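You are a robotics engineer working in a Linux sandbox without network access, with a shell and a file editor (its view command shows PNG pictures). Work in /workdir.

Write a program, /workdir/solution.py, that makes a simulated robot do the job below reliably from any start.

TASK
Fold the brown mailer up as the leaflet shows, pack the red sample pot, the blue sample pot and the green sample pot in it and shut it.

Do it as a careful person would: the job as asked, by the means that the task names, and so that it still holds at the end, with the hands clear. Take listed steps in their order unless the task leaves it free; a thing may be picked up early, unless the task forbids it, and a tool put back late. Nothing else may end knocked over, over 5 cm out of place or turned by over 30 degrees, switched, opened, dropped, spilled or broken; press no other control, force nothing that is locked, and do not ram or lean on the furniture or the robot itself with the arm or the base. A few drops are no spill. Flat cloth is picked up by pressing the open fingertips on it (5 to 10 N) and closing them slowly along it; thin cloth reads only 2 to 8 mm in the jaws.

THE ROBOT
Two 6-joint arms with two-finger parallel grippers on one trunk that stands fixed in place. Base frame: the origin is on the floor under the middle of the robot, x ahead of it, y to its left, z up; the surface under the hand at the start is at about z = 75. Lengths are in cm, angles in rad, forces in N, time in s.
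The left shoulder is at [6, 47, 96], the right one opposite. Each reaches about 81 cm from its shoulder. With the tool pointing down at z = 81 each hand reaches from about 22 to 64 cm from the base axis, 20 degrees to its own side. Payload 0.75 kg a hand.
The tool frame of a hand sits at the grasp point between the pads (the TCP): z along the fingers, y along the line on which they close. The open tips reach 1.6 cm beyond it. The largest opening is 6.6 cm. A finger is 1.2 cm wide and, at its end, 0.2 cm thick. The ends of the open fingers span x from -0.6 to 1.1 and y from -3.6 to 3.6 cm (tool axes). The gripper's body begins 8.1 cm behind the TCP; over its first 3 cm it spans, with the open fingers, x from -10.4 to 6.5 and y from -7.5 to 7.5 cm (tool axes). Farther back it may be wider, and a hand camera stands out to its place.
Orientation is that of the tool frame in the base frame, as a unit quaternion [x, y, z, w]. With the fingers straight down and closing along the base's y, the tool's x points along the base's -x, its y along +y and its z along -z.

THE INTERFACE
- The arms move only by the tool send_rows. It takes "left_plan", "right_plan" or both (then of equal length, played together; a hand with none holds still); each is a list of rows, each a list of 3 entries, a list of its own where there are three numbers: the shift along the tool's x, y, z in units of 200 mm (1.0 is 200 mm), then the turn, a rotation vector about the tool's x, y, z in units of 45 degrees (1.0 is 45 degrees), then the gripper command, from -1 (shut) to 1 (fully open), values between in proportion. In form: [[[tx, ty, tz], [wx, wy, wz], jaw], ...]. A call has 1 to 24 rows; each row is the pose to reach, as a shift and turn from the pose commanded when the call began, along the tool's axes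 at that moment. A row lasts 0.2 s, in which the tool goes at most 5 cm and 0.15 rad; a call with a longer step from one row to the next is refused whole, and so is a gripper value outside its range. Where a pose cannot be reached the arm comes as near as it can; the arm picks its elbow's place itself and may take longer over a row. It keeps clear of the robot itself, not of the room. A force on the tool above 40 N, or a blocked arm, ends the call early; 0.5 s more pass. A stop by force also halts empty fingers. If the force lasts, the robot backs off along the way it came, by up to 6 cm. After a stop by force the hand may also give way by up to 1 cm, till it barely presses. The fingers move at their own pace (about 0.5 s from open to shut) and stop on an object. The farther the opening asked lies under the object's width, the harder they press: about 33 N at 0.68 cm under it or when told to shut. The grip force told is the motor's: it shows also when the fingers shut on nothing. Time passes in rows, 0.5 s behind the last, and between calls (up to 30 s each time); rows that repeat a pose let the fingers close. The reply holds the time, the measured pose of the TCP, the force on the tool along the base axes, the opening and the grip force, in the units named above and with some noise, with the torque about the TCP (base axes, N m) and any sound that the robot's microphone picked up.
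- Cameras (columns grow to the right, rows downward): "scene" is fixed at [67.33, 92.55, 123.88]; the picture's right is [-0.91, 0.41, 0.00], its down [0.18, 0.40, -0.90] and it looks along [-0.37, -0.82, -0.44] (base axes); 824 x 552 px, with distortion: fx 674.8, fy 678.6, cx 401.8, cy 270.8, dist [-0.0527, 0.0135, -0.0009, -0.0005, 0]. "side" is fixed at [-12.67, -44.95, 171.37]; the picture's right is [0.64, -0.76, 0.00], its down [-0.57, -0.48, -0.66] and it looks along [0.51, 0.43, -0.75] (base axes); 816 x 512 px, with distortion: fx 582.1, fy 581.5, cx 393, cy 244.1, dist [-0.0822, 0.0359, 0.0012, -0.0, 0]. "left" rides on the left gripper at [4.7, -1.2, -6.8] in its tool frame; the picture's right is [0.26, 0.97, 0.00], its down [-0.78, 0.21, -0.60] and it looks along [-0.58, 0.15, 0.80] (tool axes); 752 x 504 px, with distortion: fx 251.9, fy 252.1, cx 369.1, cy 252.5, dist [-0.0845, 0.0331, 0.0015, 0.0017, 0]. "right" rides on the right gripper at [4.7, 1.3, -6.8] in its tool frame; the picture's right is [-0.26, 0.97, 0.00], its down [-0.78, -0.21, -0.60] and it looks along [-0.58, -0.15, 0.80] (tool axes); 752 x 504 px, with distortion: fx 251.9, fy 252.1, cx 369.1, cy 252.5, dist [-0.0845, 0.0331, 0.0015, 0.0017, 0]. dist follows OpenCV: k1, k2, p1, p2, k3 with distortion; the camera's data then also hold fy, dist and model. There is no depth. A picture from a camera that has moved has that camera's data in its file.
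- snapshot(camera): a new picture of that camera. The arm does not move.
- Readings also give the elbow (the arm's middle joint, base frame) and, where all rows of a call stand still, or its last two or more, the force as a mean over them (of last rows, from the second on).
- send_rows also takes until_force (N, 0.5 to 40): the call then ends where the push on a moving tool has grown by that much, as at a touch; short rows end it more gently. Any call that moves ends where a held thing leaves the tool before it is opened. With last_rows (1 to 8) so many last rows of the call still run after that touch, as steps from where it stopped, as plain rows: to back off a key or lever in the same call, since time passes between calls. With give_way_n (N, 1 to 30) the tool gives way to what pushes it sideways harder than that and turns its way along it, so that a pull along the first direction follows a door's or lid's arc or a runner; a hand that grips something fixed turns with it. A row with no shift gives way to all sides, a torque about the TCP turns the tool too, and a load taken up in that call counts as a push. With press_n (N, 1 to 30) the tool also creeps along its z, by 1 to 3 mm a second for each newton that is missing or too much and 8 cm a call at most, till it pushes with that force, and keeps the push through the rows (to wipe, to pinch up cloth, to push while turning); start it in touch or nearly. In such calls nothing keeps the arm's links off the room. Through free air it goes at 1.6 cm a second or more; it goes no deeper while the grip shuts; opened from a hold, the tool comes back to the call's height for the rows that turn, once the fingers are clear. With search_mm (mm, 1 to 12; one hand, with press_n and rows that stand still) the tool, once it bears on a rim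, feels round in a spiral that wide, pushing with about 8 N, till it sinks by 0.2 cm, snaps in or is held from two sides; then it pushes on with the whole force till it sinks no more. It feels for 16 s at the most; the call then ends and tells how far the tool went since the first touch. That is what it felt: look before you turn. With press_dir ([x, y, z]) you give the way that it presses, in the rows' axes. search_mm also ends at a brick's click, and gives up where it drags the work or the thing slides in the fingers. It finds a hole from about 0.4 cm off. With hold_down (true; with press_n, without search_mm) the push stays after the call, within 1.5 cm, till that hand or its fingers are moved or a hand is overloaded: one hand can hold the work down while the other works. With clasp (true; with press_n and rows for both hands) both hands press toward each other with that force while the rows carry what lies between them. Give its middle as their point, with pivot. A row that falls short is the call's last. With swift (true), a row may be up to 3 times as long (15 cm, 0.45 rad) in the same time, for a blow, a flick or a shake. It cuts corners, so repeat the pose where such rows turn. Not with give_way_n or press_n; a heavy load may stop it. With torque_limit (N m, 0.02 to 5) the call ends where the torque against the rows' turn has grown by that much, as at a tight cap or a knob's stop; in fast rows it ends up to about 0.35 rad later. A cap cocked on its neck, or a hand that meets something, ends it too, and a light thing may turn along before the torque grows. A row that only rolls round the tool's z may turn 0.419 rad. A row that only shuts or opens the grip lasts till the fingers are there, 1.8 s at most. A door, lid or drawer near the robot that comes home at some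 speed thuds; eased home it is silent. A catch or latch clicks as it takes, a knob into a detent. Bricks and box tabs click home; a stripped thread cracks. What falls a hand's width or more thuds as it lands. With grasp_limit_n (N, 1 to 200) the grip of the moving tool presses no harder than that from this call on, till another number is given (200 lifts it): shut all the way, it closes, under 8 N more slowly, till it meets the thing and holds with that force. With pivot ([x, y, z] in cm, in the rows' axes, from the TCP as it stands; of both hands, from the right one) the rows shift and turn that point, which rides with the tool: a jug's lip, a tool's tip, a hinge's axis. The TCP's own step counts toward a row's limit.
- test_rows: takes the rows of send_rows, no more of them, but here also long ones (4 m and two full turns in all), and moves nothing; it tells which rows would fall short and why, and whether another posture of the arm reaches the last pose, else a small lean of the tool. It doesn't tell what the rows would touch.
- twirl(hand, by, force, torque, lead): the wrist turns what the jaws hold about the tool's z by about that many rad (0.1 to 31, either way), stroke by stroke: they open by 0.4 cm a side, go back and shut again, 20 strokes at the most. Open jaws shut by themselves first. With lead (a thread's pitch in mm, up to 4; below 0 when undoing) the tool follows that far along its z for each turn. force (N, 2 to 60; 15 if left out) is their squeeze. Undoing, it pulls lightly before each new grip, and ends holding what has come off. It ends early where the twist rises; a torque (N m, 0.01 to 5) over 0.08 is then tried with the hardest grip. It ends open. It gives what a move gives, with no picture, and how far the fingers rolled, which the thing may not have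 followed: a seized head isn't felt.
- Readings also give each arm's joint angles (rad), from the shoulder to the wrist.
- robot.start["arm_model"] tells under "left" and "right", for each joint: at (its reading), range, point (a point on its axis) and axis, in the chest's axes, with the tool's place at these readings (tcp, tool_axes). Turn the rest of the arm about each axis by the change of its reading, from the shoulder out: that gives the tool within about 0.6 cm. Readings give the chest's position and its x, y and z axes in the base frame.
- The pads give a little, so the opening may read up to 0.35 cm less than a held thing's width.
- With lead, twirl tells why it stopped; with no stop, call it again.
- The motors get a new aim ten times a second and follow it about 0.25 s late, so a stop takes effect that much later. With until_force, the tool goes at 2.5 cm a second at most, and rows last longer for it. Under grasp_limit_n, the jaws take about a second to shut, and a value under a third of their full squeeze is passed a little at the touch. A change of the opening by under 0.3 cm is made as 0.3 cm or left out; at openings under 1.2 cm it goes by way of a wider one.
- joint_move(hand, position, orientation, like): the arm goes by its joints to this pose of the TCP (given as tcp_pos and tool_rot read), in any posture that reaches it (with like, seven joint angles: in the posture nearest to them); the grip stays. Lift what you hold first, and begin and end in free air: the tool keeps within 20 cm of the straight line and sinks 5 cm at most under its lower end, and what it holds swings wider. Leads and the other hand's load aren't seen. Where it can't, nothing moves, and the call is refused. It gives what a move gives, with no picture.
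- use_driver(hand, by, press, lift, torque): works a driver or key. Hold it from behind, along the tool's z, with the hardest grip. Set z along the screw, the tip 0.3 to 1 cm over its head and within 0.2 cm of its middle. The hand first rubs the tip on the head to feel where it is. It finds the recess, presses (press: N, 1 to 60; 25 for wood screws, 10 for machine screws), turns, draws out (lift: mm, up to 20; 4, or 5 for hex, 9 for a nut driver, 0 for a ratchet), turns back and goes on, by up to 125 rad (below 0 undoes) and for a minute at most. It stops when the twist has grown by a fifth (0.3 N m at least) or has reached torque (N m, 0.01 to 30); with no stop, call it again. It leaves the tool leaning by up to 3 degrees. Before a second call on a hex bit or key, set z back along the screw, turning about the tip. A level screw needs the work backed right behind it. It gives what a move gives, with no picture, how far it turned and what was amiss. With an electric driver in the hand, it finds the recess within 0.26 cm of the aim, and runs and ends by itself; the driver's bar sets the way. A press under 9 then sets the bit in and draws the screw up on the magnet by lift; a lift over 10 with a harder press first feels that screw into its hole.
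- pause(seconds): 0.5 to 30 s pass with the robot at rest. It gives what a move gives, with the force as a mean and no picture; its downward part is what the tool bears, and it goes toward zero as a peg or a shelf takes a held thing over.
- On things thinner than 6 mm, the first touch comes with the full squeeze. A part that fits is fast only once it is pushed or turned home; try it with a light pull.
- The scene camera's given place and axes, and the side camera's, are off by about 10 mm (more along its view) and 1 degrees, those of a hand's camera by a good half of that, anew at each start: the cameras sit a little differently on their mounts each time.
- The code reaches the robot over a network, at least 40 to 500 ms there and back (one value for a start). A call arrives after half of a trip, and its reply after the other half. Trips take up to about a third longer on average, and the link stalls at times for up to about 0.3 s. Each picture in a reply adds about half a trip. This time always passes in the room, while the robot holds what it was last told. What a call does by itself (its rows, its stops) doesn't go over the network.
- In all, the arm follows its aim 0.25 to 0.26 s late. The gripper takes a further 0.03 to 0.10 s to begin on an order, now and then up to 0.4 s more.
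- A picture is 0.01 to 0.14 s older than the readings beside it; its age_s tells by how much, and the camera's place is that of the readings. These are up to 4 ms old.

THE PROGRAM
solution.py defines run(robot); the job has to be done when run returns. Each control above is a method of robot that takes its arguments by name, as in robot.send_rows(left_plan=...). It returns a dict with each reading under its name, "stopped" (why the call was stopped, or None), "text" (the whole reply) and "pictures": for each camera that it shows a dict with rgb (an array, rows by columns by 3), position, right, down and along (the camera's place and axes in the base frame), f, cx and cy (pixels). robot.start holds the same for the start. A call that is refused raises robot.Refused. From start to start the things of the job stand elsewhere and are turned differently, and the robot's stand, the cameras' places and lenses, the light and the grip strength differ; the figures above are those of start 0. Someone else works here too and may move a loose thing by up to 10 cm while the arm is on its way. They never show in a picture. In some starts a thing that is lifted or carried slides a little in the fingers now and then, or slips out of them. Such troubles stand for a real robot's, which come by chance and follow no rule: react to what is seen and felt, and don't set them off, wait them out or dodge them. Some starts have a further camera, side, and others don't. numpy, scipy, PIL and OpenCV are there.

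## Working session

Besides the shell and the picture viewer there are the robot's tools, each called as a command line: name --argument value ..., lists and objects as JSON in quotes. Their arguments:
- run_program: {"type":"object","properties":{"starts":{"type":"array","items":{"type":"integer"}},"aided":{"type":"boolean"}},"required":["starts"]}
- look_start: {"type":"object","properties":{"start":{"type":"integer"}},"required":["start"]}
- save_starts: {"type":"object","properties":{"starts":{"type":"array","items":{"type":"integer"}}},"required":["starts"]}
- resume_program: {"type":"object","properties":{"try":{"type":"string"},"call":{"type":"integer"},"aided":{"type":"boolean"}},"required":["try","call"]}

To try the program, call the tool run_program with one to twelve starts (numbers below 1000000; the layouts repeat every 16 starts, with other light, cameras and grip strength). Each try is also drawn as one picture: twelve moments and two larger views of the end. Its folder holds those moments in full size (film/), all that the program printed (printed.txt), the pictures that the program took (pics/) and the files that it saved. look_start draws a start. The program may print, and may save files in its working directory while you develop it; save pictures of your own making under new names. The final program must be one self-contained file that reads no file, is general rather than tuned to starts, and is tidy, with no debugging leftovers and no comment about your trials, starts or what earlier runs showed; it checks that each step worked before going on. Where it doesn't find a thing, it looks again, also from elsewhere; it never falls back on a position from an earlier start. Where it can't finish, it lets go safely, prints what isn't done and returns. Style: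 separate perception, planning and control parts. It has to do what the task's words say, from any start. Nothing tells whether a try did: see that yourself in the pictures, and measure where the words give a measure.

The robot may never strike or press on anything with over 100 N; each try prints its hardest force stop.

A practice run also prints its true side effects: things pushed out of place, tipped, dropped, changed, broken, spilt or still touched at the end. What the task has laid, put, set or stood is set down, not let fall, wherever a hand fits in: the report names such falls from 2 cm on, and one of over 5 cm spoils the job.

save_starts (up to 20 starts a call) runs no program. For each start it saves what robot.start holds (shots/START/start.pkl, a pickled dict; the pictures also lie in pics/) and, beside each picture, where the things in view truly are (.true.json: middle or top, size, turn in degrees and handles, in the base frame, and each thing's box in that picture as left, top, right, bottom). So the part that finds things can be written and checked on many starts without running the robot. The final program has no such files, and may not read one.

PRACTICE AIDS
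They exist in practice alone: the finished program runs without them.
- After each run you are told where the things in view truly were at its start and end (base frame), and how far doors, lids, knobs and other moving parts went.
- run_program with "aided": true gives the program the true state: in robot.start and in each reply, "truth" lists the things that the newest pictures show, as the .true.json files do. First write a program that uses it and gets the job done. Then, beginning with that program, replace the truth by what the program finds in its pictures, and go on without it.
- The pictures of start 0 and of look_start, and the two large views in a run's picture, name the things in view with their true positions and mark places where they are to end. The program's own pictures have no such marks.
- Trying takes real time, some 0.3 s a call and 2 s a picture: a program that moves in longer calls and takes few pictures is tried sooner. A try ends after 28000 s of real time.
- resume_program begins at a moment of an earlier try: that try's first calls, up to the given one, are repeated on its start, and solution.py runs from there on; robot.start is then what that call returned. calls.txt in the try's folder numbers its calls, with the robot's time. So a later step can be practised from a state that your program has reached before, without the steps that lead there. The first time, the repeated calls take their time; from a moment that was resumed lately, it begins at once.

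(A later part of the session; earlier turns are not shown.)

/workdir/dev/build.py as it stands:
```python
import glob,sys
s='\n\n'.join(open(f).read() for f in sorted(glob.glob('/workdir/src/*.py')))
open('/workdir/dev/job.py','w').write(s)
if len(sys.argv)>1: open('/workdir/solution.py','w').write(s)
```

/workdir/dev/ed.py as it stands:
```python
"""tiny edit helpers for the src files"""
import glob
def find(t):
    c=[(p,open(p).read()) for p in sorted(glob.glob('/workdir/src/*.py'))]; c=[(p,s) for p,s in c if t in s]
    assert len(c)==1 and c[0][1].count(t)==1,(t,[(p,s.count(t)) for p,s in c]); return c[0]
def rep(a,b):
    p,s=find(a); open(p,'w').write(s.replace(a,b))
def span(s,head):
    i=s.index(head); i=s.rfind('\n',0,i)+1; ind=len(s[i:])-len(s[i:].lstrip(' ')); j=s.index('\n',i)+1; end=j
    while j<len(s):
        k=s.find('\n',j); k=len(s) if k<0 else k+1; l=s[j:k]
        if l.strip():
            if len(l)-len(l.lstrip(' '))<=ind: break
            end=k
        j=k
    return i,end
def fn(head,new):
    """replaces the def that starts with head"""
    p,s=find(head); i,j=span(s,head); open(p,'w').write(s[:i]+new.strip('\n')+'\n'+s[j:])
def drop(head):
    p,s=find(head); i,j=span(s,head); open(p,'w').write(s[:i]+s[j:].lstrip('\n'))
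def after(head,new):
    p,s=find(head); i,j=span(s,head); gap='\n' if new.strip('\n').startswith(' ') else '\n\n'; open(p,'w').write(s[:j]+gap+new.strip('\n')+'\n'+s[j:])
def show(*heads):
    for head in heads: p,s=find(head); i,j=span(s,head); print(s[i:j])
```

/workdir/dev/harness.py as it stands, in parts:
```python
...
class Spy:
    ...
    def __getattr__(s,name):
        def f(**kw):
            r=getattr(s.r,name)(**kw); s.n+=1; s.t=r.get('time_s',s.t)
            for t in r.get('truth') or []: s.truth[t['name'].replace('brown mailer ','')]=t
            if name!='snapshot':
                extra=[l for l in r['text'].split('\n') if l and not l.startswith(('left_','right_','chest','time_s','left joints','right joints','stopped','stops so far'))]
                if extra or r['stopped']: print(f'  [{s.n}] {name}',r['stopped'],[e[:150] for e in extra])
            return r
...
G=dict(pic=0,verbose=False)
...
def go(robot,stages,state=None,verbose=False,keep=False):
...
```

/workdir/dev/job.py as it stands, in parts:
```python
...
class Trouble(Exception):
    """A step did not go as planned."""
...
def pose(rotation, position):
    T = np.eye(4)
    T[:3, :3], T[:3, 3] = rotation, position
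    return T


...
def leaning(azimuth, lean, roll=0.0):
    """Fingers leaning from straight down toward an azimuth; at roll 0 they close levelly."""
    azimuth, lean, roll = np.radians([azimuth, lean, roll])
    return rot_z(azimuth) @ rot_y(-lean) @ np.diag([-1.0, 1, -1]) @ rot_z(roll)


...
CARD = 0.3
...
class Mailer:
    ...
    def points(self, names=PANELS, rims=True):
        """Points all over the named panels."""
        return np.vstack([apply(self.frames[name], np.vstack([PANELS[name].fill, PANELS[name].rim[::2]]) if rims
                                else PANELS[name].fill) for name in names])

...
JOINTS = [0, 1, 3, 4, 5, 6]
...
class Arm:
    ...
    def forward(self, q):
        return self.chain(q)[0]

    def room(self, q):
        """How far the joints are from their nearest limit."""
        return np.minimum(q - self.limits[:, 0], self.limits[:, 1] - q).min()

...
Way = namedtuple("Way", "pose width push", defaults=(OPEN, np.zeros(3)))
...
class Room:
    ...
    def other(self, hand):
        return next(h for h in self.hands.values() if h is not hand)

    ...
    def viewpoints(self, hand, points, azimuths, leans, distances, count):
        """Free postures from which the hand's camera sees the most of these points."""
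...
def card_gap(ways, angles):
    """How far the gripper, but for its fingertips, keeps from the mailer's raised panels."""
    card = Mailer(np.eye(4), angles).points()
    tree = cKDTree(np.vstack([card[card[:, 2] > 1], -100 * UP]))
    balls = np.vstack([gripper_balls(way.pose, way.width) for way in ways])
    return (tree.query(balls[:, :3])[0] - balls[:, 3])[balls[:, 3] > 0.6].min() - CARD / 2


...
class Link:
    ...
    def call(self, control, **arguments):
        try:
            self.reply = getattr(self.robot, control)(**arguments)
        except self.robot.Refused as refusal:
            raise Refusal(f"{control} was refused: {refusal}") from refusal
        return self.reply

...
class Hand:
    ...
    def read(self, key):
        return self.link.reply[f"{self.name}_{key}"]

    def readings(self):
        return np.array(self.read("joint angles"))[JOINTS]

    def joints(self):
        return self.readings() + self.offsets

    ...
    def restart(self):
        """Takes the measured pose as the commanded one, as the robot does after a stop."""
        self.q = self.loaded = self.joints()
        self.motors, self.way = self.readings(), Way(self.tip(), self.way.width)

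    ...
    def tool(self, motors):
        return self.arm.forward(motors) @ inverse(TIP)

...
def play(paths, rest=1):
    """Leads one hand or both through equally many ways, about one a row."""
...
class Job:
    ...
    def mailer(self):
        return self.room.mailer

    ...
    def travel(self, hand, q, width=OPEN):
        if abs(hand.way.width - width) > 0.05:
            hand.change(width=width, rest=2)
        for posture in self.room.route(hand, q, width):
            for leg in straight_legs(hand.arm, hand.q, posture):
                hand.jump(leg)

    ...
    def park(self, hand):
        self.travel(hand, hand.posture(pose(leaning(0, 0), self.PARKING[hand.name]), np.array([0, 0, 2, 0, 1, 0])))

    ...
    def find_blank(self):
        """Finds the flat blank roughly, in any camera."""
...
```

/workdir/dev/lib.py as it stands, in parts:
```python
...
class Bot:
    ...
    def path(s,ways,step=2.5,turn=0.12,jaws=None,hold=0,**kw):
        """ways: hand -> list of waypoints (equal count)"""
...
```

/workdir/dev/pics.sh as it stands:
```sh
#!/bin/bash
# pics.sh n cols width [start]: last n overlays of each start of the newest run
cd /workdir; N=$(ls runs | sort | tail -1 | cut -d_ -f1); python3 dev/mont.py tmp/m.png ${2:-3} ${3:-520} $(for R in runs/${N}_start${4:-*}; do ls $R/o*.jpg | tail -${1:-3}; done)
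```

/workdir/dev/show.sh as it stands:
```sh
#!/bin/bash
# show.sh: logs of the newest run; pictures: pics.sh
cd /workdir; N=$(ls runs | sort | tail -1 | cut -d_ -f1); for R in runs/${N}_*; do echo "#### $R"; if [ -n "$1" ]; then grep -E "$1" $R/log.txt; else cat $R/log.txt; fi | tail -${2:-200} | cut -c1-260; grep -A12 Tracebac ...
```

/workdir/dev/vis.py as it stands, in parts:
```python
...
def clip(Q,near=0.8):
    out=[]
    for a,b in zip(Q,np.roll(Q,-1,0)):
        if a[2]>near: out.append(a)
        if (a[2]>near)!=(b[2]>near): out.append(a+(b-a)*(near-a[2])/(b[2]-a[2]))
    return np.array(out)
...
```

```bash
cd /workdir && cat src/f_job.py; cat tmp/p1.py
```

```text
# ======================================================================================
# The job
# ======================================================================================

class Job:
    PARKING = {"left": (27, 46, 99), "right": (27, -20, 101)}

    def __init__(self, robot):
        self.link = Link(robot)
        self.hands = {name: Hand(self.link, name) for name in HANDS}
        self.left, self.right = self.hands.values()
        self.room, self.holder = Room(self.hands), None

    @property
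    def mailer(self):
        return self.room.mailer

    # ---- getting about

    def travel(self, hand, q, width=OPEN):
        if abs(hand.way.width - width) > 0.05:
            hand.change(width=width, rest=2)
        for posture in self.room.route(hand, q, width):
            for leg in straight_legs(hand.arm, hand.q, posture):
                hand.jump(leg)

    def begin(self, hand, ways):
        """Brings the hand to the first way of a path, in a posture in which it can follow all of it."""
        q, margin = self.room.best_posture(hand, ways, self.room.other(hand).balls())
        if margin < -0.3:
            raise Trouble(f"the {hand.name} arm has no room for its path")
        self.travel(hand, q, ways[0].width)
        hand.trim()

    def park(self, hand):
        self.travel(hand, hand.posture(pose(leaning(0, 0), self.PARKING[hand.name]), np.array([0, 0, 2, 0, 1, 0])))

    def view(self, hand):
        view = self.link.view(hand.name)
        view.camera = hand.tip() @ hand.mount
        return view.hide(self.room.blinds(hand, hand.balls()))

    def view_from(self, hand, points, azimuths, leans, distances, attempt=0):
        """A picture of the points from the nearest fit viewpoint, or from a later one on a new attempt."""
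        options = self.room.viewpoints(hand, points, azimuths, leans, distances, 32)
        if not options:
            raise Trouble(f"the {hand.name} hand finds no viewpoint")
        options.sort(key=lambda q: np.abs(q - hand.q).sum())
        self.travel(hand, options[min(8 * attempt, len(options) - 1)])
        self.link.wait(0.5)
        return self.view(hand)

    # ---- finding things

    def find_blank(self):
        """Finds the flat blank roughly, in any camera."""
        for camera in ("scene", *HANDS, "scene"):
            view = self.link.view(camera).hide(np.vstack([hand.balls()[FINGER_BALLS:] for hand in self.hands.values()
                                                          if hand.name != camera]))
            guess = search_mailer(view, Mailer(on_table(38, 15, 0)), span=28, turn=180, step=2.0)
            fit = fit_mailer([view], guess, camera_slack=sigmas_of(1, 2))
            if fit.match > 0.85 and fit.edges > 80:
                self.room.mailer = fit.mailer
                return
        raise Trouble("the mailer is not in sight")

    def calibrate(self):
        """Finds the cameras' mounts and the joints' offsets, with the flat blank as a target."""
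        self.find_blank()
        for hand in self.hands.values():
            mount = find_mount(self.view(hand), hand.mount, hand.width())
            self.park(hand)
            mount = find_mount(self.view(hand), hand.mount, hand.width()) if mount is None else mount
            if mount is None:
                raise Trouble(f"the {hand.name} camera does not show its fingers")
            hand.mount = mount
        for _ in range(3):
            shots = [shot for hand in (self.right, self.left) for shot in self.shoot_blank(hand)]
            offsets, place, misfits = fit_offsets({n: h.arm for n, h in self.hands.items()}, shots, self.mailer.place)
            if misfits.max() < 2.5:
                for name, hand in self.hands.items():
                    hand.calibrate(offsets[name])
                self.room.mailer = Mailer(place)
                return
            self.find_blank()
        raise Trouble("the arms could not be calibrated")

    def shoot_blank(self, hand):
        target, shots = self.mailer.point(4, 0, 0), []
        azimuths = (-150, 50) if hand is self.left else (0, 130)
        options = self.room.viewpoints(hand, self.mailer.points()[::20], azimuths, (0, 50), (26, 34), 80)
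        for q in telling_postures(hand, options, target, 9):
            self.travel(hand, q)
            self.link.wait(0.5)
            camera = locate_camera(self.view(hand), self.mailer)
            if camera is not None:
                shots.append((hand.name, hand.readings(), camera @ inverse(hand.mount)))
            if len(shots) == 5:
                self.park(hand)
                return shots
        raise Trouble(f"the {hand.name} camera does not see the blank well")

    def find_pots(self):
        """Finds the pots and the board that they stand on."""
        target, around = np.array([37.0, -12.0, TABLE]), at_height(14 * np.transpose(cos_sin(np.arange(0, 360, 15))), 0)
        for attempt in range(5):
            view = self.view_from(self.right, target + around, (-30, 110), (0, 15), (30, 38), attempt)
            pots = {colour: find_pot(view, colour, target, TABLE + BOARD + POT_HEIGHT, 28) for colour in COLOURS}
            self.room.pots.update({colour: pot for colour, pot in pots.items() if pot is not None})
            if self.room.pots:
                target = np.mean(list(self.room.pots.values()), 0) * [1, 1, 0] + UP * TABLE
                self.room.board = find_board(view, list(self.room.pots.values()))
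            if len(self.room.pots) == len(COLOURS) and self.room.board is not None:
                return
        raise Trouble("the pots are not all in sight")

    def look(self, hand, hinges=None, azimuths=(-150, -30), leans=(10, 40), freedom=STANDING):
        """Measures where the mailer stands and how far the given creases are folded."""
        turn = heading_of(self.mailer.place)
        hinges = {"back": 5} | (hinges or {})
        for attempt in range(4):
            view = self.view_from(hand, self.mailer.points()[::20], np.add(azimuths, turn), leans, (27, 34), attempt)
            fit = fit_mailer([view], self.mailer, hinges, freedom)
            if fit.match < 0.97:
                fit = fit_mailer([view], search_mailer(view, self.mailer, span=14, turn=40, step=1.25), hinges, freedom)
            if fit.match > 0.95 and fit.edges > 60:
                self.room.mailer = fit.mailer
                return fit
        raise Trouble("the mailer does not look as it should")

    # ---- raising the front and back walls

    def drag(self, goal):
        """Slides the mailer to a place under the left hand's open fingertips."""
        hand = self.left
        for _ in range(6):
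            distance, angle = apart(self.mailer.place, goal)
            if distance < 1.0 and angle < 0.06:
                return
            places = self.room.slide_route(goal)
            press = max(drag_presses(hand.arm, blend(places[0], goal, 0.5)), key=lambda press: min(
                self.room.best_posture(hand, [Way(place @ press) for place in places])[1],
                card_gap([Way(press)], self.mailer.angles), self.room.ENOUGH))
            path = [Way(place @ press) for place in places]
            self.begin(hand, [Way(shifted(path[0].pose, 4 * UP)), *path])
            hand.shift(-3 * UP)
            hand.touch_down(1.0, 18)
            sunk = UP * (hand.way.pose[2, 3] - path[0].pose[2, 3])
            hand.follow(dragging([shifted(way.pose, sunk) for way in path], 18))
            hand.shift(hand.error() * [1, 1, 0])
            self.let_up(hand)
            self.room.mailer = self.mailer.placed(goal)
            self.look(hand)
        raise Trouble("the mailer does not slide to its place")

    @staticmethod
    def let_up(hand, rise=5.0):
        """Takes pressing fingertips off without dragging the work."""
        hand.follow([Way(hand.tip(), hand.way.width, hand.way.push)])
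        hand.change(push=np.zeros(3))
        hand.shift(rise * UP)

    def pin(self, hold):
        ways = placed(self.mailer.place, hold)
        self.begin(self.right, ways)
        self.right.follow([Way(shifted(ways[-1].pose, UP))])
        self.right.touch_down(1.0, 20)

    def lift_ear(self, end):
        """Lifts a flat left ear by its edge and holds it till it stays half up."""
        hand, outward = self.left, self.mailer.direction(0, 1, 0)
        arc = placed(self.mailer.place, [ear_lift(end, angle) for angle in range(0, 96, 5)])
        start = shifted(arc[0].pose, 0.8 * outward)
        self.begin(hand, [Way(shifted(start, 4 * UP)), *arc])
        hand.follow([Way(shifted(start, UP))])
        hand.touch_down(1.0, 0.5)
        hand.shift(-0.9 * outward, step=0.1, push=arc[0].push - 0.3 * UP)
        met = hand.tip()[:3, 3] - arc[0].pose[:3, 3]
        arc = [way._replace(pose=shifted(way.pose, met)) for way in arc]
        hand.follow(arc, step=0.4)
        self.link.wait(6)
        hand.follow([Way(way.pose) for way in arc[15:9:-1]])
        hand.shift(2 * outward)
        hand.shift(6 * UP)
        self.room.mailer = self.mailer.folded({ear_name(end, 1): 50})

    def raise_wall(self, end):
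        """Folds the front or back wall up, by its left ear."""
        hand, wall, ear = self.left, END_NAMES[end], ear_name(end, 1)
        paths = [[ear_grasp(end, 0, 50, out=4.5, width=3), *wall_swing(end, 50)], [ear_lift(end, a) for a in (0, 45, 95)]]
        goal, hold = self.room.choose_place((39, 19, 0) if end > 0 else (43, 19, -10), [self.mailer.angles],
                                            self.right, strip_holds(), hand, paths)
        self.drag(goal)
        self.pin(hold)
        self.look(hand)
        self.lift_ear(end)
        self.look(hand, {ear: 30})
        self.swing_wall(end)

    def swing_wall(self, end):
        hand, wall, ear = self.left, END_NAMES[end], ear_name(end, 1)
        angle = self.mailer.angles[ear]
        if angle < 35:
            raise Trouble(f"the {ear} did not come up")
        place, swing = self.mailer.place, wall_swing(end, angle)
        ways = placed(place, [ear_grasp(end, 0, angle, out=5, width=3), ear_grasp(end, 0, angle, width=3), *swing])
        self.begin(hand, ways)
        hand.follow(ways[1:2], step=0.8)
        hand.settle()
        if hand.grip() < 0.12:
            raise Trouble(f"the fingers missed the {ear}")
        hand.follow(ways[3:], step=1.0, turn=0.08)
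        self.link.wait(25)
        self.link.view("scene")
        hand.follow(placed(place, swing[-2:5:-1] + [ear_grasp(end, 90, 30)]), step=1.0)
        self.link.wait(3)
        hand.follow(placed(place, [ear_grasp(end, 90, 15)]))
        hand.change(width=4, rest=3)
        hand.follow(placed(place, [ear_grasp(end, 90, 15, out=7, width=4)]))
        self.let_up(self.right)
        self.park(self.right)
        self.room.mailer = self.mailer.folded({wall: 88, ear: 0, ear_name(end, -1): -12})
        self.look(hand, {wall: 15, ear: 25, ear_name(end, -1): 20})

    # ---- the side walls

    def take_hold(self, hand, hold, goal):
        """Takes the front wall between the fingers, in a posture that serves at the goal too."""
        ways = placed(self.mailer.place, hold)
        self.begin(hand, [*ways, Way(goal @ hold[-1].pose, 0.0)])
        hand.follow(ways[1:], step=1.0)
        hand.settle()
        self.holder = hand
        if not 0.1 < hand.grip() < 0.7:
            raise Trouble("the fingers missed the front wall")

    def carry(self, goal):
        """Takes the held mailer to a place, just clear of the table."""
        hand = self.holder
        grip = inverse(self.mailer.place) @ hand.way.pose
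        grip[:3, :3] = fingers_along(grip[:3, 2] * [0, 1, 1], grip[:3, 1] * [1, 0, 0])
        places = [shifted(place, 0.7 * UP) for place in (self.mailer.place, *self.room.slide_route(goal), goal)]
        hand.follow([Way(place @ grip, 0.0) for place in places], step=1.2, turn=0.06)
        hand.settle(0.2)
        hand.shift(-0.8 * UP, step=0.3)
        self.room.mailer = self.mailer.placed(goal)

    def let_go(self, hand, distance=6.0):
        hand.follow([Way(hand.tip(), hand.way.width)])
        hand.change(width=3.5, rest=3)
        hand.shift(-distance * hand.way.pose[:3, 2])
        if hand is self.holder:
            self.holder = None

    def look_from(self, side, hinges=None):
        return self.look(self.hands[SIDE_NAMES[side]], hinges, (-70 * side, -20 * side), (25, 55), HELD)

    def hold_at(self, side, hold, goal, bent=None):
        """Has the other hand hold the mailer at a place for work on this side."""
        hand, worker = self.hands[SIDE_NAMES[-side]], self.hands[SIDE_NAMES[side]]
        if self.holder or self.room.best_posture(hand, placed(self.mailer.place, hold))[1] < 0.3:
            spot = on_table(*spot_of(goal))
            if not self.holder:
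                self.take_hold(worker, wall_hold(side, 0.8, 40, 180), spot)
            self.carry(spot)
            self.let_go(self.holder)
        self.park(worker)
        self.take_hold(hand, hold, goal)
        for _ in range(3):
            self.carry(goal)
            self.room.mailer = self.mailer.folded(bent or {})
            self.look_from(side)
            distance, angle = apart(self.mailer.place, goal)
            if distance < 1.0 and angle < 0.08:
                return
        raise Trouble("the mailer does not follow the hand that holds it")

    def tip_up(self, side):
        worker, holder, shape = self.hands[SIDE_NAMES[side]], self.hands[SIDE_NAMES[-side]], self.mailer.angles
        tilt, bent = tipping(side, shape)
        paths = [placed(Mailer(np.eye(4), shape).carrying(wall, {wall: 90}), ear_fold(end, side))
                 for end, wall in END_NAMES.items()]
        place, hold = self.room.choose_place((37, 17, 0), [shape | bent], holder, balanced_holds(-side, tilt), worker,
                                             [*paths, strip_raise(side)], tilt)
        self.hold_at(side, placed(tilt, hold[:-1]), place, bent)

    def set_level(self, side):
        worker, holder = self.hands[SIDE_NAMES[side]], self.hands[SIDE_NAMES[-side]]
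        flat = strip_shape(-side, 0, 0) if side < 0 else {}
        place, hold = self.room.choose_place((36, 17, 15) if side < 0 else (38, 16, 0), [self.mailer.angles | flat],
                                             holder, aside_holds(-side), worker, [strip_roll(side)])
        self.hold_at(side, hold, place, flat)

    def fold_ear(self, end, side):
        hand, wall = self.hands[SIDE_NAMES[side]], END_NAMES[end]
        ways = placed(self.mailer.carrying(wall, {wall: 90}), ear_fold(end, side))
        self.begin(hand, ways)
        hand.follow(ways[1:2], step=1.0)
        hand.settle()
        hand.follow(ways[2:], step=0.4, rest=3)
        print('   pinch', hand.width(), hand.read("grip_force"))
        self.link.wait(8)
        hand.follow([ways[-2]._replace(push=np.zeros(3))], rest=2)
        hand.follow([way._replace(push=np.zeros(3)) for way in ways[-3:-6:-1]], step=0.5)
        hand.shift(-5 * hand.way.pose[:3, 2])
        self.room.mailer = self.mailer.folded({ear_name(end, side): 88})

    def raise_strip(self, side):
        hand, ways = self.hands[SIDE_NAMES[side]], placed(self.mailer.place, strip_raise(side))
        self.begin(hand, ways)
        hand.follow(ways[1:2], step=1.0)
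        hand.settle()
        hand.follow(ways[2:], step=1.0)
        self.link.wait(10)
        hand.follow([way._replace(push=np.zeros(3)) for way in ways[-2:4:-1]], step=1.0)
        hand.shift(self.mailer.direction(0, 4 * side, 1))
        self.room.mailer = self.mailer.folded(strip_shape(side, 53, 80))

    def roll_strip(self, side):
        hand, ways = self.hands[SIDE_NAMES[side]], placed(self.mailer.place, strip_roll(side))
        self.begin(hand, ways)
        hand.follow(ways[1:2], step=1.0)
        hand.settle()
        hand.follow(ways[2:], step=0.5)
        hand.change(width=0.0, push=np.zeros(3), rest=4)
        print('   pinch', hand.width(), hand.read("grip_force"))
        self.let_go(hand)
        self.room.mailer = self.mailer.folded(strip_shape(side, 90, 270))


def run(robot):
    pass
import sys; sys.path.insert(0,'/workdir/dev')
from dv import *
class Fake:
    def __init__(s,i): s.start=start(i)
def mk(i):
    j=Job(Fake(i)); T=truth(i); j.room.mailer=Mailer(true_place(T['brown mailer']))
    P=[np.array([*T[c+' sample pot']['centre'][:2],78.9]) for c in COLOURS]; j.room.pots=dict(zip(COLOURS,P)); d=unit(P[2]-P[0])[:2]; n=d[::-1]*[1,-1]
    j.room.board=np.array([P[1][:2]+a*12.5*d+b*5*n for a,b in((1,1),(1,-1),(-1,-1),(-1,1))]); return j
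if __name__=='__main__':
  for i in (0,1,2,4,6,8,10):
    j=mk(i); s=f'{i}'
    for end in (1,-1):
        t0=time.time()
        paths = [[ear_grasp(end, 0, 50, out=4.5, width=3), *wall_swing(end, 50)], [ear_lift(end, a) for a in (0, 45, 95)]]
        try:
            goal,hold=j.room.choose_place((39, 19, 0) if end > 0 else (43, 19, -10), [j.mailer.angles],j.right, strip_holds(), j.left, paths)
            s+=f' {xyh(goal)} v{hold[0].pose[1,3]} {j.room.work_margin(goal,j.right,hold,j.left,paths,0):.1f} {time.time()-t0:.0f}s'; s+=f' n{len(j.room.slide_route(goal))}'
            j.room.mailer=Mailer(goal,{'back':88})
        except Trouble as e: s+=f' {e} {time.time()-t0:.0f}s'
    print(s)
```

View /workdir/start0/pics/000_scene.png

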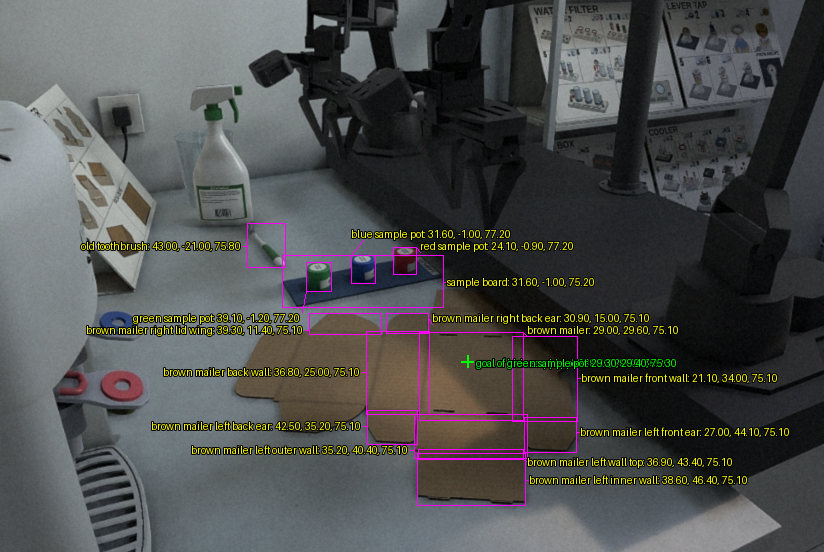

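```bash
cd /workdir && dev/show.sh; for s in 0 4; do tail -8 runs/043_start$s/calls.txt | cut -c1-400; done; ls runs/043_start0 | head -30
```

```text
#### runs/043_start0
  [1] fit#1 m=0.99 e=267 [ 29.5  29.8 -29.6]  | TRUE [29.0, 29.6] -30.0 tilt0 
FAILED j.calibrate(); j.find_pots(); j.park(R) Refusal('joint_move was refused: it found no way there; nothing moved') ['calibrate:1393', 'shoot_blank:1408', 'travel:1340', 'jump:1245', 'jump:1245', 'jump:1238', 'call:1137']
   TRUE [29.0, 29.6] -30.0 tilt0 
#### runs/043_start4
  [1] fit#1 m=1.00 e=198 [30.1 19.5 64.6]  | TRUE [30.0, 18.4] 65.0 tilt0 
FAILED j.calibrate(); j.find_pots(); j.park(R) Refusal('joint_move was refused: it found no way there; nothing moved') ['calibrate:1393', 'shoot_blank:1408', 'travel:1340', 'jump:1245', 'jump:1245', 'jump:1238', 'call:1137']
   TRUE [30.0, 18.4] 65.0 tilt0 
#### runs/043_start9
  [1] fit#1 m=0.99 e=292 [33.5 15.  30. ]  | TRUE [32.8, 16.7] 29.0 tilt0 
  offsets [ 1.   0.4 -0.2 -3.1 -0.8 -0.9] [-0.7 -0.  -0.6  2.3  0.4 -0.4] [32.96 16.74 29.12] misfit 1.3 | TRUE [32.8, 16.7] 29.0 tilt0 
== j.calibrate(); j.find_pots(); j.park(R) done: call 48 t=73 cpu=4
  place [39. 19.  0.]
  [62] fit#2 m=1.00 e=219 [38.4 19.   2.9]  | TRUE [38.3, 18.7] 3.0 tilt0 
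  [69] fit#3 m=0.99 e=204 [38.5 19.1  3.1]  | TRUE [38.5, 18.9] 3.0 tilt0 
  [84] fit#4 m=1.00 e=248 [38.5 18.7  2.4] lbe=49 | TRUE [38.5, 18.5] 3.0 tilt0 lbe=48
  [91] grip l tip [ 8.2 10.2  1.4] err [0.  0.  0.2] felt [-0.  0.  0.] w 0.17
   scene: TRUE [38.2, 18.4] 4.0 tilt2 back=78 lbe=-27 lw=27 lo=2 rbe=-32 rw=-12 ro=-6 rt=2 ri=3
  [111] fit#5 m=0.92 e=153 [38.7 18.2  3. ] back=91 rbe=-12 | TRUE [38.4, 18.1] 3.0 tilt0 back=82 lid=-35 lbe=6 lw=13 rbe=-16 rw=-2
  [111] fit#6 m=0.78 e=39 [43.6 18.7 30.1] back=87 lbe=-18 rbe=-12 | TRUE [38.4, 18.1] 3.0 tilt0 back=82 lid=-35 lbe=6 lw=13 rbe=-16 rw=-2
  [115] fit#7 m=0.99 e=151 [38.1 18.5  2.7] back=69 lbe=23 rbe=-11 | TRUE [38.4, 18.1] 3.0 tilt0 back=82 lid=-35 lbe=6 lw=13 rbe=-16 rw=-2
== j.raise_wall(1) done: call 116 t=233 cpu=5
  place [ 41.   17.5 -17. ]
  [132] fit#8 m=0.98 e=132 [ 40.   17.6 -11.3] back=69 lbe=23 rbe=-11 | TRUE [40.0, 17.5] -11.0 tilt0 back=77 lid=-33 lbe=6 lw=13 rbe=-16
  [147] fit#9 m=0.97 e=134 [ 40.9  17.6 -16.7] back=72 lbe=23 rbe=-11 | TRUE [40.7, 17.5] -17.0 tilt0 back=75 lid=-33 lbe=6 lw=13 rbe=-16
  [154] fit#10 m=0.98 e=150 [ 40.9  17.6 -16.7] back=64 lbe=23 rbe=-11 | TRUE [40.7, 17.4] -17.0 tilt0 back=75 lid=-33 lbe=6 lw=13 rbe=-16
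  [169] fit#11 m=0.98 e=96 [ 40.2  17.2 -14.7] back=54 lbe=23 lfe=50 rbe=-11 | TRUE [40.5, 17.0] -16.0 tilt0 back=75 lid=-33 lbe=6 lfe=56 lw=13 rbe=-16
  [175] grip l tip [-8.1 10.3  1.5] err [-0.1 -0.1  0.1] felt [-1.  0.  0.] w 0.2
   scene: TRUE [40.3, 16.9] -16.0 tilt2 front=150 back=75 lid=-33 lbe=6 lfe=-28 lw=13 lo=2 rbe=-16 rfe=-34 ro=-6 rt=2 ri=3
  [194] fit#12 m=0.92 e=183 [ 40.   16.8 -14.5] front=91 back=60 lbe=23 lfe=6 rbe=-11 rfe=-18 | TRUE [39.8, 16.7] -14.0 tilt0 front=89 back=68 lid=-33 lbe=6 lfe=6 lw=12 rbe=-15 rfe=-17
  [194] fit#13 m=0.92 e=179 [ 40.   16.8 -14.5] front=91 back=60 lbe=23 lfe=6 rbe=-11 rfe=-18 | TRUE [39.8, 16.7] -14.0 tilt0 front=89 back=68 lid=-33 lbe=6 lfe=6 lw=12 rbe=-15 rfe=-17
  [198] fit#14 m=0.97 e=154 [ 39.6  16.8 -14.8] front=91 back=62 lbe=23 lfe=6 rbe=-11 rfe=-12 | TRUE [39.8, 16.7] -14.0 tilt0 front=89 back=68 lid=-33 lbe=6 lfe=6 lw=12 rbe=-15 rfe=-17
== j.raise_wall(-1) done: call 199 t=412 cpu=7
  place [35.  14.4  0. ]
  [207] grip l tip [-5.8  0.8  3.6] err [-0.1  0.  -0.1] felt [ 1. -1. -1.] w 0.17
  [214] fit#15 m=0.95 e=114 [34.7 14.3 -0.7] front=91 back=59 lbe=23 lfe=6 lt=10 li=3 rbe=-11 rfe=-12 | TRUE [34.6, 14.2] 0.0 tilt13 front=89 back=68 lid=-33 lbe=5 lfe=5 lw=12 lo=2 lt=6 li=5 rbe=-14 rfe=-17
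  [214] fit#16 m=0.88 e=65 [36.5 14.7 -8.6] front=91 back=66 lbe=23 lfe=6 lt=10 li=3 rbe=-11 rfe=-12 | TRUE [34.6, 14.2] 0.0 tilt13 front=89 back=68 lid=-33 lbe=5 lfe=5 lw=12 lo=2 lt=6 li=5 rbe=-14 rfe=-17
  [217] fit#17 m=0.98 e=144 [34.8 14.6 -0.7] front=91 back=45 lbe=23 lfe=6 lt=10 li=3 rbe=-11 rfe=-12 | TRUE [34.6, 14.2] 0.0 tilt13 front=89 back=68 lid=-33 lbe=5 lfe=5 lw=12 lo=2 lt=6 li=5 rbe=-14 rfe=-17
   hand rot err [ 0.  -0.3 -0.1] fit tilt [ -1.4 -13. ] z 78.1 w 0.17 32.6
== j.tip_up(-1); hs(j.holder) done: call 218 t=440 cpu=2
FAILED j.fold_ear(1,-1); j.fold_ear(-1,-1); j.look_from(-1); hs(j.holder) Trouble('the right arm has no room for its path') ['fold_ear:1612', 'begin:1346']
   TRUE [34.6, 14.2] 0.0 tilt13 front=89 back=68 lid=-33 lbe=5 lfe=5 lw=12 lo=2 lt=6 li=5 rbe=-14 rfe=-17
30 40.5 s pause
31 40.6 s snapshot
32 42.8 s joint_move
33 44.8 s joint_move
34 46.8 s joint_move
35 48.2 s joint_move
36 49.4 s joint_move
37 49.5 s snapshot
31 50.0 s pause
32 50.4 s snapshot
33 52.9 s joint_move
34 55.1 s joint_move
35 57.3 s joint_move
36 59.3 s joint_move
37 61.0 s joint_move
38 61.5 s snapshot
calls.txt
fail.pkl
film
film.png
fit001.pkl
log.txt
o001.jpg
o002.jpg
pics
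printed.txt
solution.py
```

```bash
cd /workdir && ls runs/043_start9/pics | tr '\n' ' '; sed -n 88,112p runs/043_start9/calls.txt | tr '\n' ';'
```

```text
000_left.json 000_left.png 000_right.json 000_right.png 000_scene.json 000_scene.png 000_side.json 000_side.png 001_scene.json 001_scene.png 002_left.json 002_left.png 004_right.json 004_right.png 009_right.json 009_right.png 014_right.json 014_right.png 019_right.json 019_right.png 023_right.json 023_right.png 026_right.json 026_right.png 033_left.json 033_left.png 038_left.json 038_left.png 043_left.json 043_left.png 048_left.json 048_left.png 051_left.json 051_left.png 056_right.json 056_right.png 078_left.json 078_left.png 086_left.json 086_left.png 105_left.json 105_left.png 121_scene.json 121_scene.png 138_left.json 138_left.png 142_left.json 142_left.png 162_left.json 162_left.png 178_left.json 178_left.png 186_left.json 186_left.png 203_left.json 203_left.png 216_scene.json 216_scene.png 231_left.json 231_left.png 235_left.json 235_left.png 252_right.json 252_right.png 255_right.json 255_right.png 257_scene.json 257_scene.png 88 153.7 s joint_move;89 155.9 s send_rows;90 157.2 s send_rows;91 159.1 s send_rows;92 164.7 s send_rows;93 170.4 s send_rows;94 172.1 s send_rows;95 197.8 s pause;96 197.9 s snapshot;97 203.6 s send_rows;98 205.3 s send_rows;99 209.0 s pause;100 210.6 s send_rows;101 212.3 s send_rows;102 214.2 s send_rows;103 215.3 s send_rows;104 216.6 s send_rows;105 218.3 s send_rows;106 220.4 s joint_move;107 222.2 s send_rows;108 223.6 s joint_move;109 225.1 s joint_move;110 226.3 s pause;111 226.5 s snapshot;112 228.8 s joint_move;
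```

```bash
cd /workdir && python3 - <<'E'
import cv2,numpy as np
P='runs/043_start9/pics/'
ims=[cv2.imread(P+f) for f in ('121_scene.png','216_scene.png','257_scene.png','142_left.png')]
ims=[cv2.resize(i,(800,536)) for i in ims]
ims=[np.clip(i*1.3,0,255).astype(np.uint8) for i in ims]
cv2.imwrite('tmp/m.png',np.vstack([np.hstack(ims[:2]),np.hstack(ims[2:])]))
E
```

```text
(no output)
```

View /workdir/tmp/m.png

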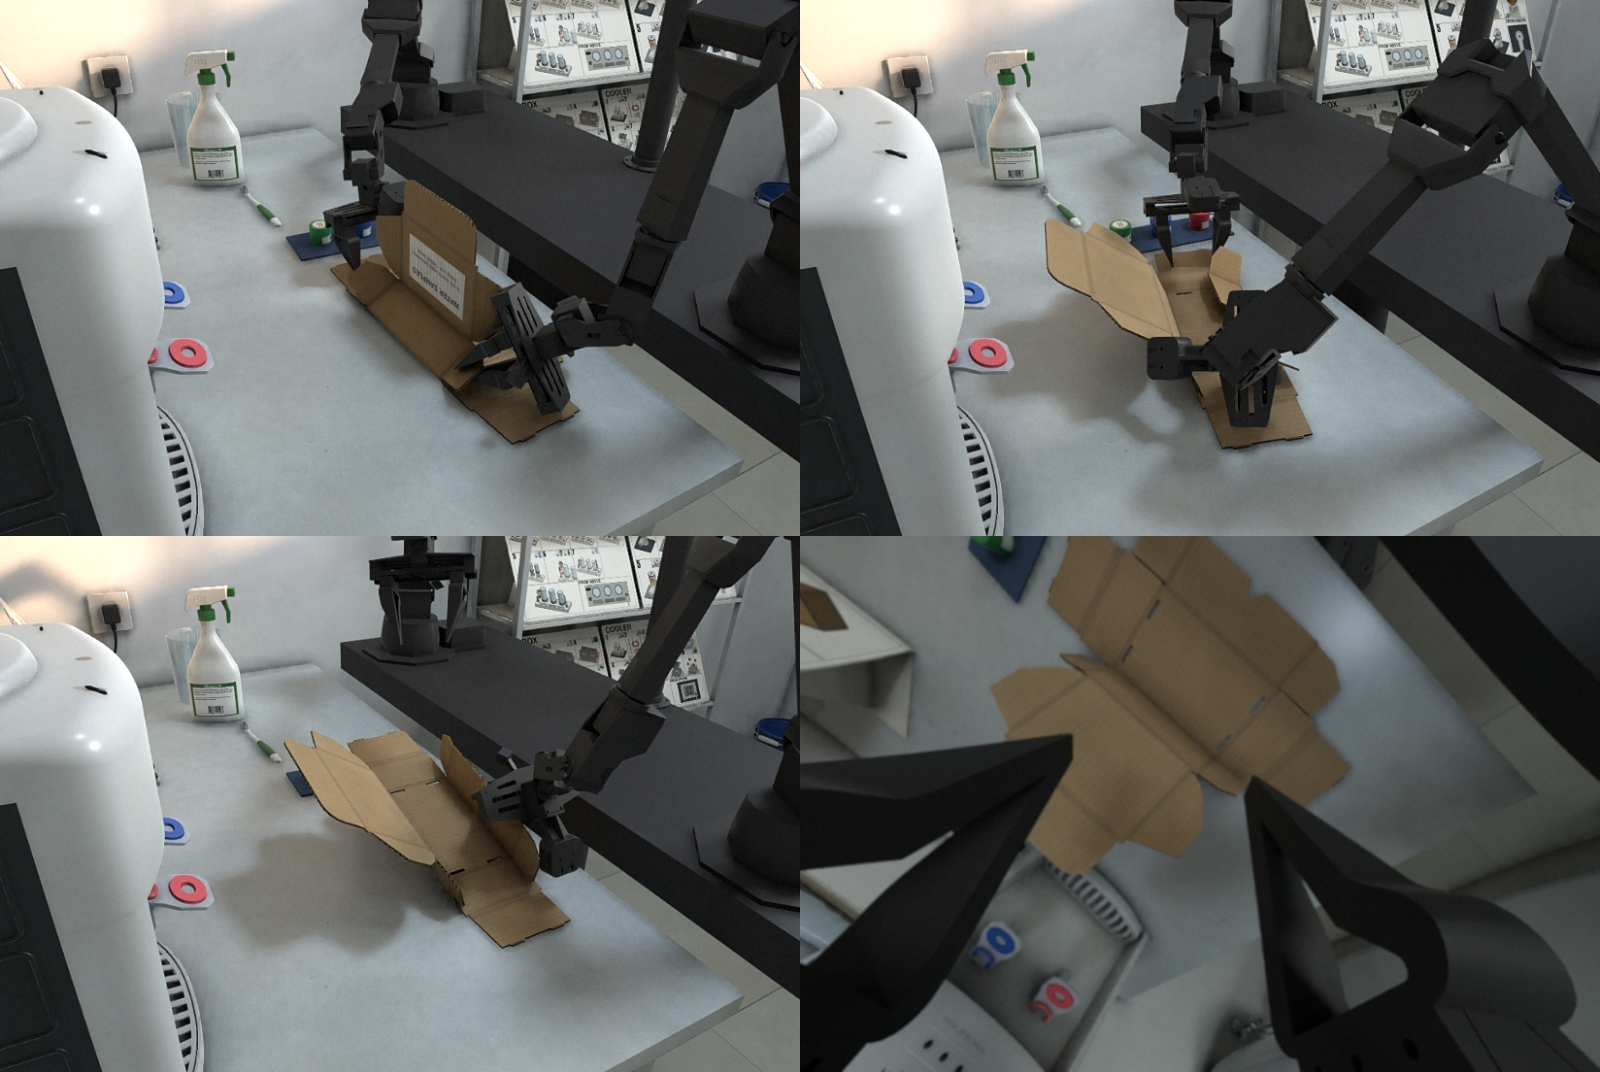

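```bash
cd /workdir && cat > tmp/p5.py <<'E'
import sys; sys.path.insert(0,'/workdir/dev')
from dv import *
for v,lean,roll in ((17.5,15,0),(19.5,22,0),(20.5,32,0),(17.5,15,180),(18.5,20,180),(19.5,22,180),(20.5,32,180),(17.5,30,0),(17.5,25,180),(19.5,28,0),(18.5,28,0)):
    w=[Way(pose(leaning(90,lean,roll),[0,-v,CARD]))]
    print(v,lean,roll,np.array([min(card_gap(w,{'back':a,'right back ear':e}) for a in range(20,176,5)) for e in (0,-30)]))
E
python3 tmp/p5.py
cat > tmp/e1.py <<'E'
import sys; sys.path.insert(0,'/workdir/dev')
from ed import *
fn('def jump(self, q','''
    def jump(self, q):
        """Goes to a posture by the joints; where the robot finds no way, by rows along the joints' line."""
        drift = np.sign(q - self.q)
        motors = np.clip(q - self.offsets + self.SAG + self.PLAY * drift, *(self.arm.limits + [0.02, -0.02]).T)
        T = self.tool(motors)
        try:
            self.link.call("joint_move", hand=self.name, position=T[:3, 3].tolist(),
                           orientation=Rotation.from_matrix(T[:3, :3]).as_quat().tolist(),
                           like=np.insert(motors, 2, 0.0).tolist())
            self.q, self.loaded, self.motors, self.way = q, q, motors, Way(self.arm.forward(q), self.way.width)
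            self.bias, self.drift = self.SAG.copy(), drift
        except Refusal:
            line = np.linspace(self.q, q, int(np.abs(q - self.q).max() / 0.08) + 2)[1:]
            self.bias = self.SAG.copy()
            play({self: [Way(self.arm.forward(p), self.way.width) for p in line]}, rest=2)
        if self.link.reply["stopped"] or np.abs(self.joints() - q).max() > 0.15:
            self.restart()
            raise Trouble(f"the {self.name} arm did not get to its posture")
''')
E
python3 tmp/e1.py; python3 dev/build.py
python3 - <<'E'
s=open('/workdir/dev/harness.py').read()
s=s.replace("""            r=getattr(s.r,name)(**kw); s.n+=1;""","""            try: r=getattr(s.r,name)(**kw)
            except s.Refused as e:
                print('  REFUSED',name,str(e)[:80],*( [kw['hand'],G['job'].hands[kw['hand']].readings(),np.array(kw['like'])[JOINTS],'other',G['job'].room.other(G['job'].hands[kw['hand']]).readings()] if name=='joint_move' else [])); raise
            s.n+=1;""")
open('/workdir/dev/harness.py','w').write(s)
E
cat > solution.py <<'E'
import sys; sys.path.insert(0,'/workdir/dev')
from harness import *
def roam(j):
    j.find_blank(); j.park(j.left); j.park(j.right); rng=np.random.default_rng(1)
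    for hand,az in ((j.left,(-150,50)),(j.right,(0,130))):
        O=j.room.viewpoints(hand, j.mailer.points()[::20], az, (0, 60), (24, 34), 80)
        for i in range(22):
            q=O[rng.integers(len(O))]
            try: j.travel(hand,q)
            except Trouble as e: print('T',e,hand.joints(),q)
        j.park(hand)
def run(robot):
    go(robot,[roam])
E
```

```text
17.5 15 0 [-1.04 -1.04]
19.5 22 0 [1.67 1.67]
20.5 32 0 [5.27 5.27]
17.5 15 180 [0.2 0.2]
18.5 20 180 [2.12 2.12]
19.5 22 180 [3.49 3.49]
20.5 32 180 [6.34 6.34]
17.5 30 0 [2.02 2.02]
17.5 25 180 [2.05 2.05]
19.5 28 0 [3.25 3.25]
18.5 28 0 [2.37 2.37]
```

run_program --starts '[0,4]' --aided true

```text
start 0: the program ran to its end; ended at 189 s after 92 calls; force stops 0; side effects: none; picture: runs/044_start0/film.png
truly, at the start (base frame, cm): brown mailer middle [29.0, 29.6, 75.1], turned -120.0 degrees; red sample pot middle [24.1, -0.9, 77.2], turned -91.0 degrees; brown mailer inside top [29.3, 29.4, 75.3], turned -120.0 degrees; blue sample pot middle [31.6, -1.0, 77.2], turned -91.0 degrees; green sample pot middle [39.1, -1.2, 77.2], turned -91.0 degrees; sample board middle [31.6, -1.0, 75.2], turned -91.0 degrees; brown mailer left outer wall middle [35.2, 40.4, 75.1], turned to -0.0 degrees (shut 90.0, open 0.0); brown mailer right lid wing middle [39.3, 11.4, 75.1], turned to 0.0 degrees (shut 90.0, open 0.0); brown mailer left wall top middle [36.9, 43.4, 75.1], turned to 0.0 degrees (shut 90.0, open 0.0); brown mailer left back ear middle [42.5, 35.2, 75.1], turned to 0.0 degrees (shut 90.0, open 0.0); brown mailer left inner wall middle [38.6, 46.4, 75.1], turned to 0.0 degrees (shut 90.0, open 0.0); brown mailer left front ear middle [27.0, 44.1, 75.1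], turned to -0.0 degrees (shut 90.0, open 0.0); brown mailer back wall middle [36.8, 25.0, 75.1], turned to -0.0 degrees (shut 90.0, open 0.0); brown mailer right back ear middle [30.9, 15.0, 75.1], turned to 0.0 degrees (shut 90.0, open 0.0); brown mailer front wall middle [21.1, 34.0, 75.1], turned to 0.0 degrees (shut 90.0, open 0.0); old toothbrush middle [43.0, -21.0, 75.8], turned -86.0 degrees
truly, at the end (base frame, cm): brown mailer middle [29.0, 29.6, 75.1], turned -120.0 degrees; red sample pot middle [24.1, -0.9, 77.2], turned -91.0 degrees; brown mailer inside top [29.3, 29.4, 75.3], turned -120.0 degrees; blue sample pot middle [31.6, -1.0, 77.2], turned -91.0 degrees; green sample pot middle [39.1, -1.2, 77.2], turned -91.0 degrees; spray bottle trigger middle [43.1, -35.7, 97.5], turned to -0.0 degrees (shut 0.0, open 20.0); brown mailer left front ear middle [27.0, 44.1, 75.1], turned to -0.0 degrees (shut 90.0, open 0.0); brown mailer left outer wall middle [35.2, 40.4, 75.1], turned to -0.0 degrees (shut 90.0, open 0.0); brown mailer left wall top middle [36.9, 43.4, 75.1], turned to 0.0 degrees (shut 90.0, open 0.0); brown mailer left inner wall middle [38.6, 46.4, 75.1], turned to 0.0 degrees (shut 90.0, open 0.0); brown mailer front wall middle [21.1, 34.0, 75.1], turned to 0.0 degrees (shut 90.0, open 0.0); spray bottle middle [46.5, -37.0, 88.5], turned -20.0 degrees; old toothbrush middle [43.0, -21.0, 75.8], turned -86.0 degrees; brown mailer left back ear middle [42.5, 35.2, 75.1], turned to 0.0 degrees (shut 90.0, open 0.0); sample board middle [31.6, -1.0, 75.2], turned -91.0 degrees; brown mailer back wall middle [36.8, 25.0, 75.1], turned to -0.0 degrees (shut 90.0, open 0.0)
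truly, parts that move: brown mailer left outer wall turns from 90 (shut) to 0 (open) degrees: -0 at the start, -0 to -0 on the way, -0 at the end; brown mailer right lid wing turns from 90 (shut) to 0 (open) degrees: 0 at the start, 0 to 0 on the way, 0 at the end; brown mailer left wall top turns from 90 (shut) to 0 (open) degrees: 0 at the start, 0 to 0 on the way, 0 at the end; brown mailer left back ear turns from 90 (shut) to 0 (open) degrees: 0 at the start, 0 to 0 on the way, 0 at the end; brown mailer left inner wall turns from 90 (shut) to 0 (open) degrees: 0 at the start, 0 to 0 on the way, 0 at the end; brown mailer left front ear turns from 90 (shut) to 0 (open) degrees: -0 at the start, -0 to -0 on the way, -0 at the end; brown mailer back wall turns from 90 (shut) to 0 (open) degrees: -0 at the start, -0 to -0 on the way, -0 at the end; brown mailer right back ear turns from 90 (shut) to 0 (open) degrees: 0 at the start, 0 to 0 on the way, 0 at the end

start 4: the program ran to its end; ended at 202 s after 89 calls; force stops 0; side effects: none; picture: runs/044_start4/film.png
truly, at the start (base frame, cm): brown mailer middle [30.0, 18.4, 75.1], turned -25.0 degrees; red sample pot middle [44.7, -11.2, 77.2], turned -45.0 degrees; brown mailer inside top [30.1, 18.7, 75.3], turned -25.0 degrees; blue sample pot middle [50.0, -5.8, 77.2], turned -45.0 degrees; green sample pot middle [55.2, -0.5, 77.2], turned -45.0 degrees; brown mailer right front ear middle [36.7, 5.3, 75.1], turned to -0.0 degrees (shut 90.0, open 0.0); sample board middle [50.0, -5.8, 75.2], turned -45.0 degrees; brown mailer back wall middle [33.8, 26.6, 75.1], turned to -0.0 degrees (shut 90.0, open 0.0); blue cold water paddle middle [49.6, 49.3, 95.0], turned to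 -0.0 degrees (shut 0.0, open 20.0); brown mailer front wall middle [26.1, 10.2, 75.1], turned to 0.0 degrees (shut 90.0, open 0.0); brown mailer right back ear middle [44.3, 21.5, 75.1], turned to 0.0 degrees (shut 90.0, open 0.0); brown mailer right outer wall middle [41.3, 13.0, 75.1], turned to -0.0 degrees (shut 90.0, open 0.0); brown mailer lid middle [37.6, 34.6, 75.1], turned to -0.0 degrees (shut 90.0, open 0.0); brown mailer right wall top middle [44.4, 11.5, 75.1], turned to 0.0 degrees (shut 90.0, open 0.0); brown mailer right inner wall middle [47.5, 10.1, 75.1], turned to 0.0 degrees (shut 90.0, open 0.0); brown mailer right lid wing middle [47.2, 30.2, 75.1], turned to 0.0 degrees (shut 90.0, open 0.0)
truly, at the end (base frame, cm): brown mailer middle [30.0, 18.4, 75.1], turned -25.0 degrees; red sample pot middle [44.7, -11.2, 77.2], turned -45.0 degrees; brown mailer inside top [30.1, 18.7, 75.3], turned -25.0 degrees; blue sample pot middle [50.0, -5.8, 77.2], turned -45.0 degrees; green sample pot middle [55.2, -0.5, 77.2], turned -45.0 degrees; red hot water paddle middle [42.6, 56.9, 95.0], turned to -0.0 degrees (shut 0.0, open 20.0); blue cold water paddle middle [49.6, 49.3, 95.0], turned to -0.0 degrees (shut 0.0, open 20.0); dry dropping middle [42.9, 59.9, 113.5], turned 6.0 degrees; brown mailer left lid wing middle [28.1, 39.2, 75.1], turned to 0.0 degrees (shut 90.0, open 0.0); brown mailer tuck flap middle [41.3, 42.3, 75.1], turned to -0.0 degrees (shut 90.0, open 0.0); brown mailer left back ear middle [23.3, 31.4, 75.1], turned to 0.0 degrees (shut 90.0, open 0.0); brown mailer lid middle [37.6, 34.6, 75.1], turned to -0.0 degrees (shut 90.0, open 0.0); dry dropping middle [44.8, 66.9, 113.7], turned -5.0 degrees; brown mailer back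 wall middle [33.8, 26.6, 75.1], turned to -0.0 degrees (shut 90.0, open 0.0); drip tray grille middle [48.1, 55.4, 77.8], turned -47.0 degrees; drip tray middle [48.1, 55.4, 76.8], turned -47.0 degrees
truly, parts that move: brown mailer right front ear turns from 90 (shut) to 0 (open) degrees: -0 at the start, -0 to -0 on the way, -0 at the end; brown mailer back wall turns from 90 (shut) to 0 (open) degrees: -0 at the start, -0 to -0 on the way, -0 at the end; blue cold water paddle turns from 0 (shut) to 20 (open) degrees: -0 at the start, -0 to -0 on the way, -0 at the end; brown mailer front wall turns from 90 (shut) to 0 (open) degrees: 0 at the start, 0 to 0 on the way, 0 at the end; brown mailer right back ear turns from 90 (shut) to 0 (open) degrees: 0 at the start, 0 to 0 on the way, 0 at the end; brown mailer right outer wall turns from 90 (shut) to 0 (open) degrees: -0 at the start, -0 to -0 on the way, -0 at the end; brown mailer lid turns from 90 (shut) to 0 (open) degrees: -0 at the start, -0 to -0 on the way, -0 at the end; brown mailer right wall top turns from 90 (shut) to 0 (open) degrees: 0 at the start, 0 to 0 on the way, 0 at the end
```

```bash
cd /workdir && dev/show.sh
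```

```text
#### runs/044_start0
  [1] fit#1 m=0.99 e=268 [ 29.5  29.8 -29.6]  | TRUE [29.0, 29.6] -30.0 tilt0 
== roam done: call 92 t=189 cpu=3
#### runs/044_start4
  [1] fit#1 m=1.00 e=198 [30.1 19.5 64.6]  | TRUE [30.0, 18.4] 65.0 tilt0 
== roam done: call 89 t=202 cpu=2
```

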